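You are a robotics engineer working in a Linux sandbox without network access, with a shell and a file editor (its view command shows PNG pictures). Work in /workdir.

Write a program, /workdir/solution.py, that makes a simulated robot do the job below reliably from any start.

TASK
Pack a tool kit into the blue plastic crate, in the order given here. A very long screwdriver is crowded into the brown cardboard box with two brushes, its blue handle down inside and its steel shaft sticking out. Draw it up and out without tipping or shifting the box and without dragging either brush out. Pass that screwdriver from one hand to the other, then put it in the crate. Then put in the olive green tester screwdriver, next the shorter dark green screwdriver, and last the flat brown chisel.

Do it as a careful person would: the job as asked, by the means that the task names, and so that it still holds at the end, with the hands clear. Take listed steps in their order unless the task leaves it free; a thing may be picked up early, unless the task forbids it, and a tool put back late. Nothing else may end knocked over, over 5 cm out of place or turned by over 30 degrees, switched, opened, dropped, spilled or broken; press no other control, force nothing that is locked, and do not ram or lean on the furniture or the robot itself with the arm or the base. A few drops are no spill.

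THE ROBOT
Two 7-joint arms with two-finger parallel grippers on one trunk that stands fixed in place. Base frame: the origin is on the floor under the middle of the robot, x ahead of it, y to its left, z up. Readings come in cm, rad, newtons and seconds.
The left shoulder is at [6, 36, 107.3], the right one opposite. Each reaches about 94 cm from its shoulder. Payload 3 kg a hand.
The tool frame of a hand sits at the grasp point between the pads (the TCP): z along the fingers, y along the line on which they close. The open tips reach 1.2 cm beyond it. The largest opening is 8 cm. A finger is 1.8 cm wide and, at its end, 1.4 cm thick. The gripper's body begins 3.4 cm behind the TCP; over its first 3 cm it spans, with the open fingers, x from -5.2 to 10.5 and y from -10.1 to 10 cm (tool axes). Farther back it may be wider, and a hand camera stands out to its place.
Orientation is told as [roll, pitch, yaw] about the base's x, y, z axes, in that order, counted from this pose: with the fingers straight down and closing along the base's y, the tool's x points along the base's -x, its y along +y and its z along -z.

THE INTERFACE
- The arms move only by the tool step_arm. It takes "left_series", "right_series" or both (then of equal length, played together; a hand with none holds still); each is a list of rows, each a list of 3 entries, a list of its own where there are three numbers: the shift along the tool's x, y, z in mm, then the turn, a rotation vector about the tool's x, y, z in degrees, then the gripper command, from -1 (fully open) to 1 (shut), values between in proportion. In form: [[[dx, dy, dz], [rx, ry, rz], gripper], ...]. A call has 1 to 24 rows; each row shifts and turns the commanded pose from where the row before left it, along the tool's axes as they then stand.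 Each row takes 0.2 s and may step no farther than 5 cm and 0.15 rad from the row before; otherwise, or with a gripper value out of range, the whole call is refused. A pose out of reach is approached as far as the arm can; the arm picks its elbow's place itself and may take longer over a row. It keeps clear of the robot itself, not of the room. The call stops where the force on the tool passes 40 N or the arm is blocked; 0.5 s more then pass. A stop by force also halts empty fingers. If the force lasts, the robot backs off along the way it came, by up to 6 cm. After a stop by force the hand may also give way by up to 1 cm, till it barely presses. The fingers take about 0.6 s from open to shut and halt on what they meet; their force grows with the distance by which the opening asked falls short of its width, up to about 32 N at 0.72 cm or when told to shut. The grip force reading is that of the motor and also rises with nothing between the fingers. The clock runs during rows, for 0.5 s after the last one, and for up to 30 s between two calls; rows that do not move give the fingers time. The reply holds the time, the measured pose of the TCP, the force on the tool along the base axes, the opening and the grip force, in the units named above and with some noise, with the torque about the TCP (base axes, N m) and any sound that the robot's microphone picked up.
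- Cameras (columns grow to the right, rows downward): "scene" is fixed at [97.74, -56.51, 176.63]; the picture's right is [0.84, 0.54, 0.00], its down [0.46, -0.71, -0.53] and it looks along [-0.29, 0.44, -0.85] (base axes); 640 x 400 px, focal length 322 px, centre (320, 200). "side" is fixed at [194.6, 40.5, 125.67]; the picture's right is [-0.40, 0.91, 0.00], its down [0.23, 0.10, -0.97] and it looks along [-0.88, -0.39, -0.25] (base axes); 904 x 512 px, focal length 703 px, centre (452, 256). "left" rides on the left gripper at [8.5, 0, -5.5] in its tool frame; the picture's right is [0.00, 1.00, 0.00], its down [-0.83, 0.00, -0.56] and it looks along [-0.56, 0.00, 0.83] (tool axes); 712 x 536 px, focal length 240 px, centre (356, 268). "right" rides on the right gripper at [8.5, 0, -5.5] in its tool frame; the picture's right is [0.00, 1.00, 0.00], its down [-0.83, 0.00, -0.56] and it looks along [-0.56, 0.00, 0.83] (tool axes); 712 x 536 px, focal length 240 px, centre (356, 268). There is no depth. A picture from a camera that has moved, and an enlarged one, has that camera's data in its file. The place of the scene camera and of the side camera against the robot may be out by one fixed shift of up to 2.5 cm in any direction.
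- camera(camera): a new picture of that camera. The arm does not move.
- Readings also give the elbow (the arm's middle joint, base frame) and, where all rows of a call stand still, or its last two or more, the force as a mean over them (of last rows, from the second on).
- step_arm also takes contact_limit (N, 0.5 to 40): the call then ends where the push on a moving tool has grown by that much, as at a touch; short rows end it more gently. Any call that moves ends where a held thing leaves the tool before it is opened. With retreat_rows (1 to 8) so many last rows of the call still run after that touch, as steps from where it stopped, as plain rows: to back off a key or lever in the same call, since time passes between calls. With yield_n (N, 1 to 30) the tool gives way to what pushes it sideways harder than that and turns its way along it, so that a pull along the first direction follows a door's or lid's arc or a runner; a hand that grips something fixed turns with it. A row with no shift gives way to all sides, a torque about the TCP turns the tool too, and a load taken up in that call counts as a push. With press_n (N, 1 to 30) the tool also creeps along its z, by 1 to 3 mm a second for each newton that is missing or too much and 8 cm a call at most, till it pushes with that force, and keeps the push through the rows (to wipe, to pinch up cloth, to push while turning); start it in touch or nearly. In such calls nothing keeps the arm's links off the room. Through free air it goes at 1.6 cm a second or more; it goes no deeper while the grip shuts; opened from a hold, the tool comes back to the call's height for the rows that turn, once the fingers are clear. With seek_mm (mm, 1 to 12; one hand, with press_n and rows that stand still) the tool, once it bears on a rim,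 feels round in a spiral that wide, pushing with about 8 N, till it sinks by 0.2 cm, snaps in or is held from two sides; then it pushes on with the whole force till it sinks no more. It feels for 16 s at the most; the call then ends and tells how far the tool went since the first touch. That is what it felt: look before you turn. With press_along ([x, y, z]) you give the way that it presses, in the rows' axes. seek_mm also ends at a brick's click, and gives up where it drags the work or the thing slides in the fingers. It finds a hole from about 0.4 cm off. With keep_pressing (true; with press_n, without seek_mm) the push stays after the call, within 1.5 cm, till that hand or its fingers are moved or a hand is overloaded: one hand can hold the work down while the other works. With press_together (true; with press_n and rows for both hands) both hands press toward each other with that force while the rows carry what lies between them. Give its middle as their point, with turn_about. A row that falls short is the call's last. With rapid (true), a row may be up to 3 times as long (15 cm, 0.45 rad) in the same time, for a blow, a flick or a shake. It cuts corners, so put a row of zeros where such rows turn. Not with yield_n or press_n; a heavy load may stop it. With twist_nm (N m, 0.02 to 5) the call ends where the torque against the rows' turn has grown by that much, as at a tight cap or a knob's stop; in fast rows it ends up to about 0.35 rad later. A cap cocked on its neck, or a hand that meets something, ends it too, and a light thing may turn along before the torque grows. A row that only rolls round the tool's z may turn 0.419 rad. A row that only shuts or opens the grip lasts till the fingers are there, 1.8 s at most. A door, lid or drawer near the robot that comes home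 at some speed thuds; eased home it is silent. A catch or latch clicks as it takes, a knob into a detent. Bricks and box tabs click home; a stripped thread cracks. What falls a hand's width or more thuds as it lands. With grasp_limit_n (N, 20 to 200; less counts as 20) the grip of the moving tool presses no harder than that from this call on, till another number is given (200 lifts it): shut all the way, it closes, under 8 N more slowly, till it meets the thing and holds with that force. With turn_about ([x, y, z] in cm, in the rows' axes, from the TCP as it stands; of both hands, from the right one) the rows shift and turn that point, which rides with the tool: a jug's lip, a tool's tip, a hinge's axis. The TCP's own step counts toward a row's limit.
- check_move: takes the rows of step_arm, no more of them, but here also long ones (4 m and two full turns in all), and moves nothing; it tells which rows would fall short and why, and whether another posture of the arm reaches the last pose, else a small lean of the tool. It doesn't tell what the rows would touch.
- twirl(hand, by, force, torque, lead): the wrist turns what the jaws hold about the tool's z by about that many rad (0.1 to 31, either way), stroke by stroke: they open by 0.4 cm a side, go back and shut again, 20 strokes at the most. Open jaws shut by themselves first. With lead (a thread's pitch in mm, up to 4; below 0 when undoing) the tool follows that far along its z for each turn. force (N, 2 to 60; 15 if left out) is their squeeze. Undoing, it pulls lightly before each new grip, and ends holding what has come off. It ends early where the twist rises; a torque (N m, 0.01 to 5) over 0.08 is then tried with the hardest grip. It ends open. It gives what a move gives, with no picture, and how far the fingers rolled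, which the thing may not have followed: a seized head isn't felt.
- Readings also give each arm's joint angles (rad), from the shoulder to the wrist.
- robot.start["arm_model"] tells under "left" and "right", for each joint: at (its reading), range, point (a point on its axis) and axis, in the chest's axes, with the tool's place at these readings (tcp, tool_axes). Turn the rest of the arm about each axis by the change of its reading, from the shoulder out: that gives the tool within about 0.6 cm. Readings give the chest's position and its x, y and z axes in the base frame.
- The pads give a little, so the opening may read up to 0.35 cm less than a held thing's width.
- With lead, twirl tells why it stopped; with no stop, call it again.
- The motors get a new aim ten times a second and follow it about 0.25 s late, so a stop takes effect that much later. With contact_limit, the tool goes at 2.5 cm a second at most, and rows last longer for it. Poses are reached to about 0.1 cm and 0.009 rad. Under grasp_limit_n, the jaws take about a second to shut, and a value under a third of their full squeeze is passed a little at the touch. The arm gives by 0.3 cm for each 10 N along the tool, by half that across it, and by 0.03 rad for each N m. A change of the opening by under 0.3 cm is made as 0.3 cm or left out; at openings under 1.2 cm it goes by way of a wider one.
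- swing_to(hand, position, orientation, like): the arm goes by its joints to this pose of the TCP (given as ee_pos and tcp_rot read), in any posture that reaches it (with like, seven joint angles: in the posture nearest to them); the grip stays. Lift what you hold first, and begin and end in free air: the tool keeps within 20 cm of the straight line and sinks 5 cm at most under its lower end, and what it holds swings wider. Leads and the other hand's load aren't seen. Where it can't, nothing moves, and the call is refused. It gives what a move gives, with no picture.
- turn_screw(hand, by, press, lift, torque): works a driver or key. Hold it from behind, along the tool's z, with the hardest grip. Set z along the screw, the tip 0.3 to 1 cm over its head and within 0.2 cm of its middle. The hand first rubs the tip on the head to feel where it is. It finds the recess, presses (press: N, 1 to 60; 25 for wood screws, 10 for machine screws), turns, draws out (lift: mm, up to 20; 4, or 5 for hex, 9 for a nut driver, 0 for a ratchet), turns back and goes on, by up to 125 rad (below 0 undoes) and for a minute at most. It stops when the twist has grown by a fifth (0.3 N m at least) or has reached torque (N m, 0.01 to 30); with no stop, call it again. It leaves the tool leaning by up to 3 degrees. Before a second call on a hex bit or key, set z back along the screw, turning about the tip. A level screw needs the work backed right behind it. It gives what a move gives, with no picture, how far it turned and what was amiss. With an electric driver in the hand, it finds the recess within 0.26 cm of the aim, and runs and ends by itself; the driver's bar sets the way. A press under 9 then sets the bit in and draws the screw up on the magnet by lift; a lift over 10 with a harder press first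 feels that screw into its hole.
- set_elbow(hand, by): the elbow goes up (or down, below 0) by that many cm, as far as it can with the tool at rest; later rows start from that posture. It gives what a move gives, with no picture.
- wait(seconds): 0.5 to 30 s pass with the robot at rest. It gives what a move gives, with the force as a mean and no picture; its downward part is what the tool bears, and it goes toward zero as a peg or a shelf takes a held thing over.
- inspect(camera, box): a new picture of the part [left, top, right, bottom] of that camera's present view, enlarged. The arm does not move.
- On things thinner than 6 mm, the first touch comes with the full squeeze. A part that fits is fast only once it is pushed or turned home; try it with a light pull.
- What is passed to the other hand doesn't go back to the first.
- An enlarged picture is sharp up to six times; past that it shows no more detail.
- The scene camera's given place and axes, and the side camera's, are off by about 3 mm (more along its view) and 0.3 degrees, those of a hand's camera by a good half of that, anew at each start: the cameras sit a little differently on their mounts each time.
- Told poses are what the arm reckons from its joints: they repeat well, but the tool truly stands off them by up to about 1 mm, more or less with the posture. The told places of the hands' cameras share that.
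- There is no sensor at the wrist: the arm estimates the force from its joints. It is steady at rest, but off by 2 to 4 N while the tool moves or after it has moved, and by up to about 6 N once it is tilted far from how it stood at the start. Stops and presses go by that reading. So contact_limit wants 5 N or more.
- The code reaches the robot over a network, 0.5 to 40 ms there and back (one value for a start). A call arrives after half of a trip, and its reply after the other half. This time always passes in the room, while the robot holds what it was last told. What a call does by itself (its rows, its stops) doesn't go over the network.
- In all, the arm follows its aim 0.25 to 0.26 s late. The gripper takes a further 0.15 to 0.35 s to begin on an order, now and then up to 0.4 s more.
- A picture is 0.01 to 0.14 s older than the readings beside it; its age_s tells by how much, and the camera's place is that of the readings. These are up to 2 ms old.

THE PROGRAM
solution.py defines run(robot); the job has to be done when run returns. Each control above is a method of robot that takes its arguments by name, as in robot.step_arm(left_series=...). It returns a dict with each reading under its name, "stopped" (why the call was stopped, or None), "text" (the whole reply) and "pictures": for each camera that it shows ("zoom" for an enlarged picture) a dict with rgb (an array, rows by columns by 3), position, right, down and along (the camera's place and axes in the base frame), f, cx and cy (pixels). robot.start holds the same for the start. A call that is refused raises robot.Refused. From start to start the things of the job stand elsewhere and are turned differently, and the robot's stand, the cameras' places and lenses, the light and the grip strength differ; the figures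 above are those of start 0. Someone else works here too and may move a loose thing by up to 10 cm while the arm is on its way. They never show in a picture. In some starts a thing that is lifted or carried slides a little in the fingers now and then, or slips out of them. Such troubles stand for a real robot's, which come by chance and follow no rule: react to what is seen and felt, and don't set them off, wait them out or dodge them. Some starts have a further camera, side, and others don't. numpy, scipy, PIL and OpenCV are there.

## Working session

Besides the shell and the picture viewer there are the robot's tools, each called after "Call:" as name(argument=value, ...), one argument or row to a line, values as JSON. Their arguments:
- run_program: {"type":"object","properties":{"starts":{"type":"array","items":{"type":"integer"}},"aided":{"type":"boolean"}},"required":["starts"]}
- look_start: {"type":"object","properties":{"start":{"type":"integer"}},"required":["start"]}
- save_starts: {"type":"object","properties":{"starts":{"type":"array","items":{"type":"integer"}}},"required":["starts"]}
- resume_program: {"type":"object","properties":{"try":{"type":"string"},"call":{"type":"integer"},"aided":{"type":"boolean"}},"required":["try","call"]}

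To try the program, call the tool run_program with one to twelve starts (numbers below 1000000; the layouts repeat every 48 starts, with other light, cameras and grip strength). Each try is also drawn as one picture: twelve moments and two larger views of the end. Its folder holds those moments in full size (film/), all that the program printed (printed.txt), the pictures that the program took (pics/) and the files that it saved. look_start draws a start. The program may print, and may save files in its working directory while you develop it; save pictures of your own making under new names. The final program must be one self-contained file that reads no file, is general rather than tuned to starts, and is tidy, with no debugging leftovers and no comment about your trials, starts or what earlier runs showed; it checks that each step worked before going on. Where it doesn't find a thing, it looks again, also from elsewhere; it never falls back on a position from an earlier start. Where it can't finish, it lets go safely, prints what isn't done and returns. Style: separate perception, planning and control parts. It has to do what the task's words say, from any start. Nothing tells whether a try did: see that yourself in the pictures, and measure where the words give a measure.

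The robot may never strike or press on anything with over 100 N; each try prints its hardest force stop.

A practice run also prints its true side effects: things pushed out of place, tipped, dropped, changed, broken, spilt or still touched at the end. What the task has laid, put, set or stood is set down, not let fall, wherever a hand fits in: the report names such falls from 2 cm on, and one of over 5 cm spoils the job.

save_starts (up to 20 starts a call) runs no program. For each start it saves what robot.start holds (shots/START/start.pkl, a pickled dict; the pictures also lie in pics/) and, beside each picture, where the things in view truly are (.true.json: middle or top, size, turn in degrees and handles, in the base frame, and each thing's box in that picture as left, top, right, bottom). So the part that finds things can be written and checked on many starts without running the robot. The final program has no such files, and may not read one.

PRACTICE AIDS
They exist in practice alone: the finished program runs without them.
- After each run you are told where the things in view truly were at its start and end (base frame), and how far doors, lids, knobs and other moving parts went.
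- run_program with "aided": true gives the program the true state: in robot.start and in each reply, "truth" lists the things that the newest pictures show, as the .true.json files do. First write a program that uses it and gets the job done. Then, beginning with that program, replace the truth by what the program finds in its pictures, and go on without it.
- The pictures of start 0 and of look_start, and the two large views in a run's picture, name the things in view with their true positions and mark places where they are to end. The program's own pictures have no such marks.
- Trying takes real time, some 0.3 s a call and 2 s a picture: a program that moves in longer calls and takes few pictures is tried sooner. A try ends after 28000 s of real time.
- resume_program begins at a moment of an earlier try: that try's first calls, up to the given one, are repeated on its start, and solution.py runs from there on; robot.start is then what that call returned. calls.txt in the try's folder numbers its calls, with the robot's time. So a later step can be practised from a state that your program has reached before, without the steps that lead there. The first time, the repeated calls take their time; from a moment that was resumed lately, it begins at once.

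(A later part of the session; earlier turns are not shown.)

```bash
cd /workdir && wc -l src/* dev/*.py && cat dev/fk.sh && ls runs
```

```text
   415 src/a_models.py
   576 src/b_perception.py
   420 src/c_planning.py
   141 src/d_control.py
   373 src/e_job.py
    19 dev/arm0.py
    29 dev/base.py
     7 dev/build.py
  1925 dev/core.py
    18 dev/crops.py
     7 dev/data.py
     6 dev/draw.py
    10 dev/ed.py
   104 dev/fake.py
    18 dev/mont.py
     7 dev/prof.py
     7 dev/show.py
    71 dev/st.py
    35 dev/t_col.py
    43 dev/t_perc.py
    51 dev/t_plan.py
    24 dev/t_post.py
    12 dev/t_route.py
    17 dev/t_scene.py
     8 dev/t_scene0.py
    20 dev/tab.py
    32 dev/x_elbow.py
    39 dev/x_hold.py
    80 dev/x_log.py
  4514 total
#!/bin/bash
# usage: fk.sh from to [flags]
export OMP_NUM_THREADS=1 OPENBLAS_NUM_THREADS=1
python3 /workdir/dev/fake.py $3 $1:$2:2 > /tmp/fa.txt 2>&1 &
python3 /workdir/dev/fake.py $3 $(($1+1)):$2:2 > /tmp/fb.txt 2>&1
wait; cat /tmp/fa.txt /tmp/fb.txt
002_start1
005_start0
006_start0
007_start100
007_start102
007_start114
007_start116
007_start118
007_start122
007_start123
007_start130
007_start132
007_start133
007_start140
007_start99
008_start150
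008_start162
008_start164
008_start170
008_start180
008_start181
009_start11
010_start11
010_start14
011_start1
011_start10
011_start12
011_start13
011_start4
011_start9
012_start13
013_start0
013_start12
013_start18
013_start2
013_start20
013_start22
013_start27
013_start3
013_start36
013_start4
013_start5
013_start6
```

```bash
cd /workdir && cat src/a_models.py
```

```text
"""Packs a tool kit into the blue crate with two arms.

Parts: geometry and models, perception, planning, control, and the job itself.
Lengths are in cm, angles in rad, poses are 4x4 matrices in the base frame.
"""
import itertools
from contextlib import suppress
from dataclasses import dataclass

import cv2
import numpy as np
from scipy import ndimage, spatial
from scipy.sparse import csgraph
from scipy.spatial.transform import Rotation

# =============================================================================
# Geometry and models
# =============================================================================

EX, EY, EZ = np.eye(3)
FINGERS_DOWN = np.diag([-1.0, 1.0, -1.0])
OTHER = {"left": "right", "right": "left"}
SIDE = {"left": 1.0, "right": -1.0}

CRATE_SIZE = np.array([40.0, 30.0, 17.0])
CRATE_WALL = 1.9
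CRATE_FLOOR = 1.2
BOX_SIZE = np.array([17.0, 13.0, 15.0])

FULL_OPENING = 8.0
TIP_REACH = 1.2
PAD_HALF_WIDTH = 0.9
PAD_THICKNESS = 1.4
CAMERA_PLACE = np.array([8.5, 0.0, -5.5])
CAMERA_AIM = np.array([-0.56, 0.0, 0.83])


class Setback(Exception):
    """A step did not work; the job may look again and retry it."""


class Halt(Exception):
    """The job cannot go on."""


def dot(a, b):
    return np.einsum("...k,...k->...", a, b)[..., None]


def unit(v):
    return v / np.maximum(np.sqrt(dot(v, v)), 1e-9)


def wrap(angle):
    return (angle + np.pi) % (2 * np.pi) - np.pi


def spin(axis, angle=1.0):
    """Rotation matrices about an axis, or from rotation vectors."""
    vec = np.asarray(axis, float) * np.asarray(angle, float)[..., None]
    return Rotation.from_rotvec(vec.reshape(-1, 3)).as_matrix().reshape(vec.shape + (3,))


def pose(rot=np.eye(3), pos=(0.0, 0.0, 0.0)):
    rot, pos = np.asarray(rot, float), np.asarray(pos, float)
    out = np.zeros(np.broadcast_shapes(rot.shape[:-2], pos.shape[:-1]) + (4, 4))
    out[..., :3, :3], out[..., :3, 3], out[..., 3, 3] = rot, pos, 1.0
    return out


def shifted(T, by):
    return pose(T[..., :3, :3], T[..., :3, 3] + by)


def inverse(T):
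    return np.linalg.inv(T)


def carry(T, points):
    """Points (m, 3) of the frame(s) T, told in the outer frame."""
    return points @ np.swapaxes(T[..., :3, :3], -1, -2) + T[..., None, :3, 3]


def heading(T):
    return np.arctan2(T[..., 1, 0], T[..., 0, 0])


def gap(A, B):
    """Distance and angle between two poses."""
    turn = Rotation.from_matrix(A[:3, :3].T @ B[:3, :3]).magnitude()
    return np.linalg.norm(A[:3, 3] - B[:3, 3]), turn


def hand_pose(pos, yaw=0.0, pitch=0.0):
    return pose(spin(EZ, yaw) @ spin(EY, pitch) @ FINGERS_DOWN, pos)


def coordinates(T):
    """A hand's pose as position, tilt (two numbers) and yaw; paths are straight in these."""
    tilt = unit(np.cross(-EZ, T[:3, 2])) * np.arccos(np.clip(-T[2, 2], -1, 1))
    return np.r_[T[:3, 3], tilt[:2], heading(spin(-tilt) @ T[:3, :3] @ FINGERS_DOWN)]


def from_coordinates(c):
    return pose(spin(c[..., [3, 4, 5]] * (1, 1, 0)) @ spin(EZ, c[..., 5]) @ FINGERS_DOWN, c[..., :3])


def leg_size(a, b):
    """The distance and, at most, the angle between two sets of coordinates."""
    step = b - a
    turn = np.linalg.norm(step[..., 3:5], axis=-1) + np.abs(step[..., 5])
    return np.stack([np.linalg.norm(step[..., :3], axis=-1), turn], -1)


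def combinations(*axes):
    """Every combination of the values, as one flat array for each axis."""
    return [g.ravel() for g in np.meshgrid(*axes, indexing="ij")]


def corners(low, high):
    return np.array(list(itertools.product(*zip(low, high))), float)


def chain(a, b, radius, step=None):
    """Balls (x, y, z, radius) that fill a rod from a to b."""
    a, b = np.asarray(a, float), np.asarray(b, float)
    count = int(np.ceil(np.linalg.norm(b - a) / (step or max(radius, 0.8)))) + 1
    return np.c_[np.linspace(a, b, count), np.full(count, radius)]


def finger_balls():
    """The shut fingers, in the tool frame."""
    balls = []
    for side, x in itertools.product((-1, 1), (-0.3, 0.3)):
        balls.append(chain((x, side * 0.7, 0.5), (x, side * 0.7, -0.6), 0.7, 1.1))
        balls.append(chain((x, side * 1.4, -1.5), (x, side * 1.9, -3.0), 0.8, 1.6))
    return np.vstack(balls)


def palm_balls():
    """The gripper's body, its camera and the flange, in the tool frame."""
    balls = [chain((0, -8, z), (0, 8, z), 2.3) for z in (-5.8, -8.2, -10.6)]
    balls += [chain((0, -4, z), (0, 4, z), 3.1) for z in (-6.7, -9.0)]
    for x in (-1.0, 1.0):
        balls.append(chain((x, -9, -4.6), (x, 9, -4.6), 1.2, 1.5))
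        for y in (-1.0, 1.0):
            balls.append(chain((x, 9.1 * y, -6.0), (x, 9.1 * y, -11.7), 1.2, 1.5))
        balls.append(chain((-4.2, x, -5.3), (-4.2, x, -7.6), 1.05))
    balls.append(chain((8.7, 0, -5.8), (8.8, 0, -6.4), 2.0))
    balls.append(chain((7.0, 0, -7.2), (3.0, 0, -9.2), 0.9, 1.5))
    balls.append(chain((0, -6.8, -13), (0, 6.8, -13), 2.7))
    balls.append(chain((0, 0, -13.2), (0, 0, -24), 4.7, 2.7))
    return np.vstack(balls)


FINGERS = len(finger_balls())
HAND = np.vstack([finger_balls(), palm_balls()])


def hand_balls(opening):
    """The fingers, then the palm, in the tool frame."""
    spread = np.zeros(HAND.shape)
    spread[:FINGERS, 1] = np.sign(HAND[:FINGERS, 1]) / 2
    return HAND + spread * np.asarray(opening)[..., None, None]


def place_balls(T, balls):
    """Balls (m, 4) of the frame(s) T, told in the outer frame."""
    mapping = np.zeros(T.shape[:-2] + (5, 4))
    mapping[..., [0, 1, 2, 4], :3], mapping[..., 3, 3] = np.swapaxes(T[..., :3, :], -1, -2), 1.0
    return np.concatenate([balls, np.ones_like(balls[..., :1])], -1) @ mapping


def fingertip_depth(rot, opening):
    """How far the fingertips reach below the TCP when the hand is turned by rot."""
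    x, y, z = np.moveaxis(rot[..., 2, :], -1, 0)
    return PAD_HALF_WIDTH * np.abs(x) + (opening / 2 + PAD_THICKNESS) * np.abs(y) - TIP_REACH * z


class Arm:
    """The posture that an arm takes, with its elbow up, for poses of its hand."""
    FOLDED = 30.0
    ELBOW = -4

    def __init__(self, hand, model, chest):
        points = carry(chest, np.array(model["point"]))
        axes = np.array(model["axis"]) @ chest[:3, :3].T
        tcp = chest @ pose(np.array(model["tool_axes"]).T, model["tcp"])
        self.inward = SIDE[hand]
        self.shoulder, elbow, wrist = points[[1, 3, 4]]
        self.upper, self.fore = np.linalg.norm([elbow - self.shoulder, wrist - elbow], axis=1)
        self.crank = np.arccos(abs(unit(wrist - elbow) @ axes[4]))
        x, y, z = (wrist - tcp[:3, 3]) @ tcp[:3, :3]
        self.back, self.aside = -z, np.hypot(x, y)
        low, high = model["range"][6]
        way = np.sign(axes[6] @ tcp[:3, 2])
        self.roll_middle = np.arctan2(y, x) - way * ((low + high) / 2 - model["at"][6])
        self.roll_range = (high - low) / 2

    def posture(self, T):
        """The balls of the arm, and how far it is from the limits of reach, roll and wrist (cm)."""
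        z = T[..., :3, 2]
        neck = T[..., :3, 3] - z * self.back
        forearm = line = unit(neck - self.shoulder)
        for _ in range(4):
            lead = forearm + 0.1 * line
            offset = unit(z * dot(lead, z) - lead)
            wrist = neck + offset * self.aside
            span = np.linalg.norm(wrist - self.shoulder, axis=-1, keepdims=True)
            line = (wrist - self.shoulder) / span
            up = unit(EZ - line * line[..., 2:])
            bend = np.arccos(np.clip((self.fore ** 2 + span ** 2 - self.upper ** 2) / (2 * self.fore * span), -1, 1))
            forearm = line * np.cos(bend + self.crank) - up * np.sin(bend + self.crank)
        elbow = wrist - self.fore * (line * np.cos(bend) - up * np.sin(bend))
        hinge = np.cross(offset, z)
        bulge = hinge * self.inward
        roll = np.arctan2(dot(offset, T[..., :3, 1]), dot(offset, T[..., :3, 0]))
        limits = np.concatenate([np.minimum(2 * (self.upper + self.fore - span), (span - self.FOLDED) / 4),
                                 10 * (self.roll_range - np.abs(wrap(roll - self.roll_middle))) - 1.5,
                                 10 * dot(np.cross(z, forearm), np.cross(line, up))], -1)
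        rods = ((neck, wrist, 4.8, 4), (wrist - bulge * 0.8, wrist + bulge * 8, 4.9, 5),
                (wrist + bulge * 8 - forearm * 4, wrist + bulge * 5 - forearm * 18, 4.7, 4),
                (wrist - forearm * 20, wrist - forearm * 34, 6.2, 4), (elbow, self.shoulder, 9.0, 4))
        centres = np.concatenate([np.linspace(a, np.broadcast_to(b, a.shape), n, axis=-2) for a, b, _, n in rods], -2)
        radii = np.concatenate([np.full(n, radius) for _, _, radius, n in rods])
        return np.concatenate([centres, np.broadcast_to(radii[:, None], centres.shape[:-1] + (1,))], -1), limits

    def body(self, T, opening=FULL_OPENING):
        """The balls of the hand and the arm."""
        return np.concatenate([place_balls(T, hand_balls(opening)), self.posture(T)[0]], -2)


@dataclass(frozen=True)
class Tool:
    """A tool of the kit. Its frame sits on its axis at the butt, x toward the tip."""
    name: str
    colour: str
    profile: tuple      # (distance from the butt, half width)
    handle: float       # length of the coloured part
    lying: float        # height of the butt's axis when the tool lies
    slope: float        # dip of the axis toward the tip when it lies
    balance: float      # distance of the centre of mass from the butt
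    grips: tuple        # stretches (from, to, width) at which it may be held
    flat: bool = False

    @property
    def length(self):
        return self.profile[-1][0]

    def radius(self, s):
        return np.interp(s, *zip(*self.profile))

    def grip_near(self, s):
        """The nearest place to s at which the tool may be held, and its width there."""
        start, end, width = np.array(self.grips).T
        stretch = np.searchsorted((end[:-1] + start[1:]) / 2, s)
        return np.clip(s, start[stretch], end[stretch]), width[stretch]

    def distance(self, T, points):
        """Signed distance of points to the tool at the pose T."""
        x, y, z = local_axes(points, T)
        s = np.clip(x, 0, self.length)
        return np.sqrt((x - s) ** 2 + y * y + z * z) - self.radius(s)

    def balls(self):
        s = np.linspace(0, self.length, int(self.length / 0.9))
        r = np.full_like(s, self.lying) if self.flat else self.radius(s)
        s = np.clip(s, r, self.length - r)
        offsets = (-1, 1) if self.flat else (0,)
        return np.vstack([np.c_[s, k * (self.radius(s) - r), 0 * s, r] for k in offsets])

    def lying_at(self, middle, yaw, level):
        """The pose of the tool lying on a level with its middle over (x, y)."""
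        rot = spin(EZ, yaw) @ spin(EY, self.slope)
        butt = np.asarray(middle)[..., :2] - rot[..., :2, 0] * self.length / 2
        return pose(rot, np.concatenate([butt, np.full_like(butt[..., :1], level + self.lying)], -1))

    def point(self, T, s=None):
        """The point of the axis at s from the butt; the middle if s is left out."""
        s = self.length / 2 if s is None else np.asarray(s)[..., None]
        return T[..., :3, 3] + T[..., :3, 0] * s


LONG = Tool("long screwdriver", "blue",
            ((0, 1.05), (0.5, 1.52), (1.3, 1.52), (2.0, 1.15), (6.8, 1.55), (7.9, 1.05),
             (8.9, 1.2), (9.4, 0.95), (9.8, 0.7), (9.9, 0.33), (36.8, 0.33)),
            9.4, 1.65, 0.035, 11.0, ((2.2, 7.0, 2.9), (12.0, 28.0, 0.65)))
TESTER = Tool("tester screwdriver", "olive",
              ((0, 0.42), (0.3, 0.68), (4.6, 0.7), (5.2, 0.46), (5.9, 0.56), (6.4, 0.3),
               (6.5, 0.18), (11.8, 0.18)), 6.4, 0.71, 0.0, 4.0, ((1.5, 4.2, 1.35),))
SHORT = Tool("short screwdriver", "green",
             ((0, 0.45), (0.3, 0.72), (4.0, 0.76), (4.6, 0.5), (5.2, 0.62), (5.6, 0.35),
              (5.7, 0.17), (10.2, 0.17)), 5.6, 0.76, 0.0, 3.3, ((1.4, 3.6, 1.45),))
CHISEL = Tool("chisel", "brown", ((0, 1.05), (10.2, 1.05)), 10.2, 0.55, 0.0, 5.1,
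              ((3.0, 7.2, 2.15),), flat=True)
KIT = (LONG, TESTER, SHORT, CHISEL)


@dataclass
class Hold:
    """A tool in a hand; grip is the tool's pose in the hand's frame."""
    hand: str
    tool: Tool
    grip: np.ndarray

    @property
    def place(self):
        """How far from the butt the fingers hold the tool."""
        return -dot(self.grip[..., :3, 3], self.grip[..., :3, 0])[..., 0]

    @property
    def width(self):
        return self.tool.grip_near(self.place)[1]

    @property
    def lever(self):
        """How far the tool's farther end is from the fingers."""
        return np.maximum(self.place, self.tool.length - self.place)

    def balls(self, tcp, swing=0.0):
        """The tool's balls, swollen by what a swing about the fingers would sweep."""
        balls = place_balls(tcp @ self.grip, self.tool.balls())
        if swing:
            balls[..., 3] += swing * np.linalg.norm(balls[..., :3] - tcp[..., None, :3, 3], axis=-1)
        return balls

    def ends(self):
        return self.tool.point(self.grip, [0, self.tool.length])


def local_axes(points, T):
    """The x, y and z of points in the frame T."""
    local = T[:3, :3].T @ points.reshape(-1, 3).T - (T[:3, 3] @ T[:3, :3])[:, None]
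    return local.astype(np.float32).reshape((3,) + points.shape[:-1])


def corner_distance(a, b):
    """Signed distance to the region in which two signed distances are both negative."""
    return np.sqrt(np.maximum(a, 0) ** 2 + np.maximum(b, 0) ** 2) + np.minimum(np.maximum(a, b), 0)


def block_distance(points, T, size, wall=np.inf):
    """Signed distance to a block that stands on the origin of T, or to its four walls."""
    x, y, z = local_axes(points, T)
    x, y = np.abs(x) - float(size[0] / 2), np.abs(y) - float(size[1] / 2)
    return corner_distance(np.maximum(corner_distance(x, y), -np.maximum(x, y) - wall), z - float(size[2]))


def within(points, T, size, margin=0.0):
    """Whether points lie over the footprint of a block."""
    x, y, _ = local_axes(points, T)
    return (np.abs(x) < size[0] / 2 + margin) & (np.abs(y) < size[1] / 2 + margin)


class Room:
    """What is known of the bench and of the things on it."""
    CELL = 0.6

    def __init__(self, level, outline, crate, box, clutter, brush):
        self.level, self.outline, self.crate, self.box = level, outline, crate, box
        self.clutter, self.brush = clutter, brush
        self.tools = {}
        self.origin = np.array([*outline.min(0) - 5, level])
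        shape = np.ceil(np.array([*np.ptp(outline, axis=0) + 10, 50]) / self.CELL).astype(int)
        free = np.ones(shape, bool)
        cells = np.round((clutter - self.origin) / self.CELL).astype(int)
        free[tuple(cells[((cells > 0) & (cells < shape - 1)).all(1)].T)] = False
        self.field = np.full(shape, 99, np.float32)
        if not free.all():
            self.field[:] = ndimage.distance_transform_edt(free, self.CELL)

    def distance(self, points):
        """Distance to the crate's walls, the box and the clutter."""
        cells = (local_axes(points, pose(pos=self.origin)) / self.CELL + 0.5).astype(int)
        out = np.minimum(self.field.take(np.ravel_multi_index(cells, self.field.shape, mode="clip")),
                         block_distance(points, self.crate, CRATE_SIZE, CRATE_WALL))
        if self.box is not None:
            out = np.minimum(out, block_distance(points, self.box, BOX_SIZE))
        return out

    def relevel(self, by):
        """Raises the bench with all that is on it."""
        self.level += by
        self.origin[2] += by
        for T in (self.crate, self.box, *self.tools.values()):
            if T is not None:
                T[2, 3] += by

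    def move_crate(self, T):
        """Puts the crate at a new pose, with the tools that are in it."""
        for tool, lying in self.tools.items():
            if self.in_crate(tool.point(lying)):
                self.tools[tool] = T @ inverse(self.crate) @ lying
        self.crate = T

    def tool_distance(self, points, but):
        """Distance to the tools that lie about, all but one."""
        out = np.full(points.shape[:-1], 99.0)
        for tool, T in self.tools.items():
            if tool is not but:
                out = np.minimum(out, tool.distance(T, points))
        return out

    def in_crate(self, points):
        return within(points, self.crate, CRATE_SIZE, -CRATE_WALL / 2)

    def floor(self, points):
        """Height of the surface under the points."""
        return self.level + CRATE_FLOOR * self.in_crate(points)

    def inland(self, points):
        """How far the points lie inside the bench's edge."""
        edges = unit(np.roll(self.outline, -1, 0) - self.outline)
        normals = np.c_[-edges[:, 1], edges[:, 0]]
        return (points[..., :2] @ normals.T - (self.outline * normals).sum(1)).min(-1)
```

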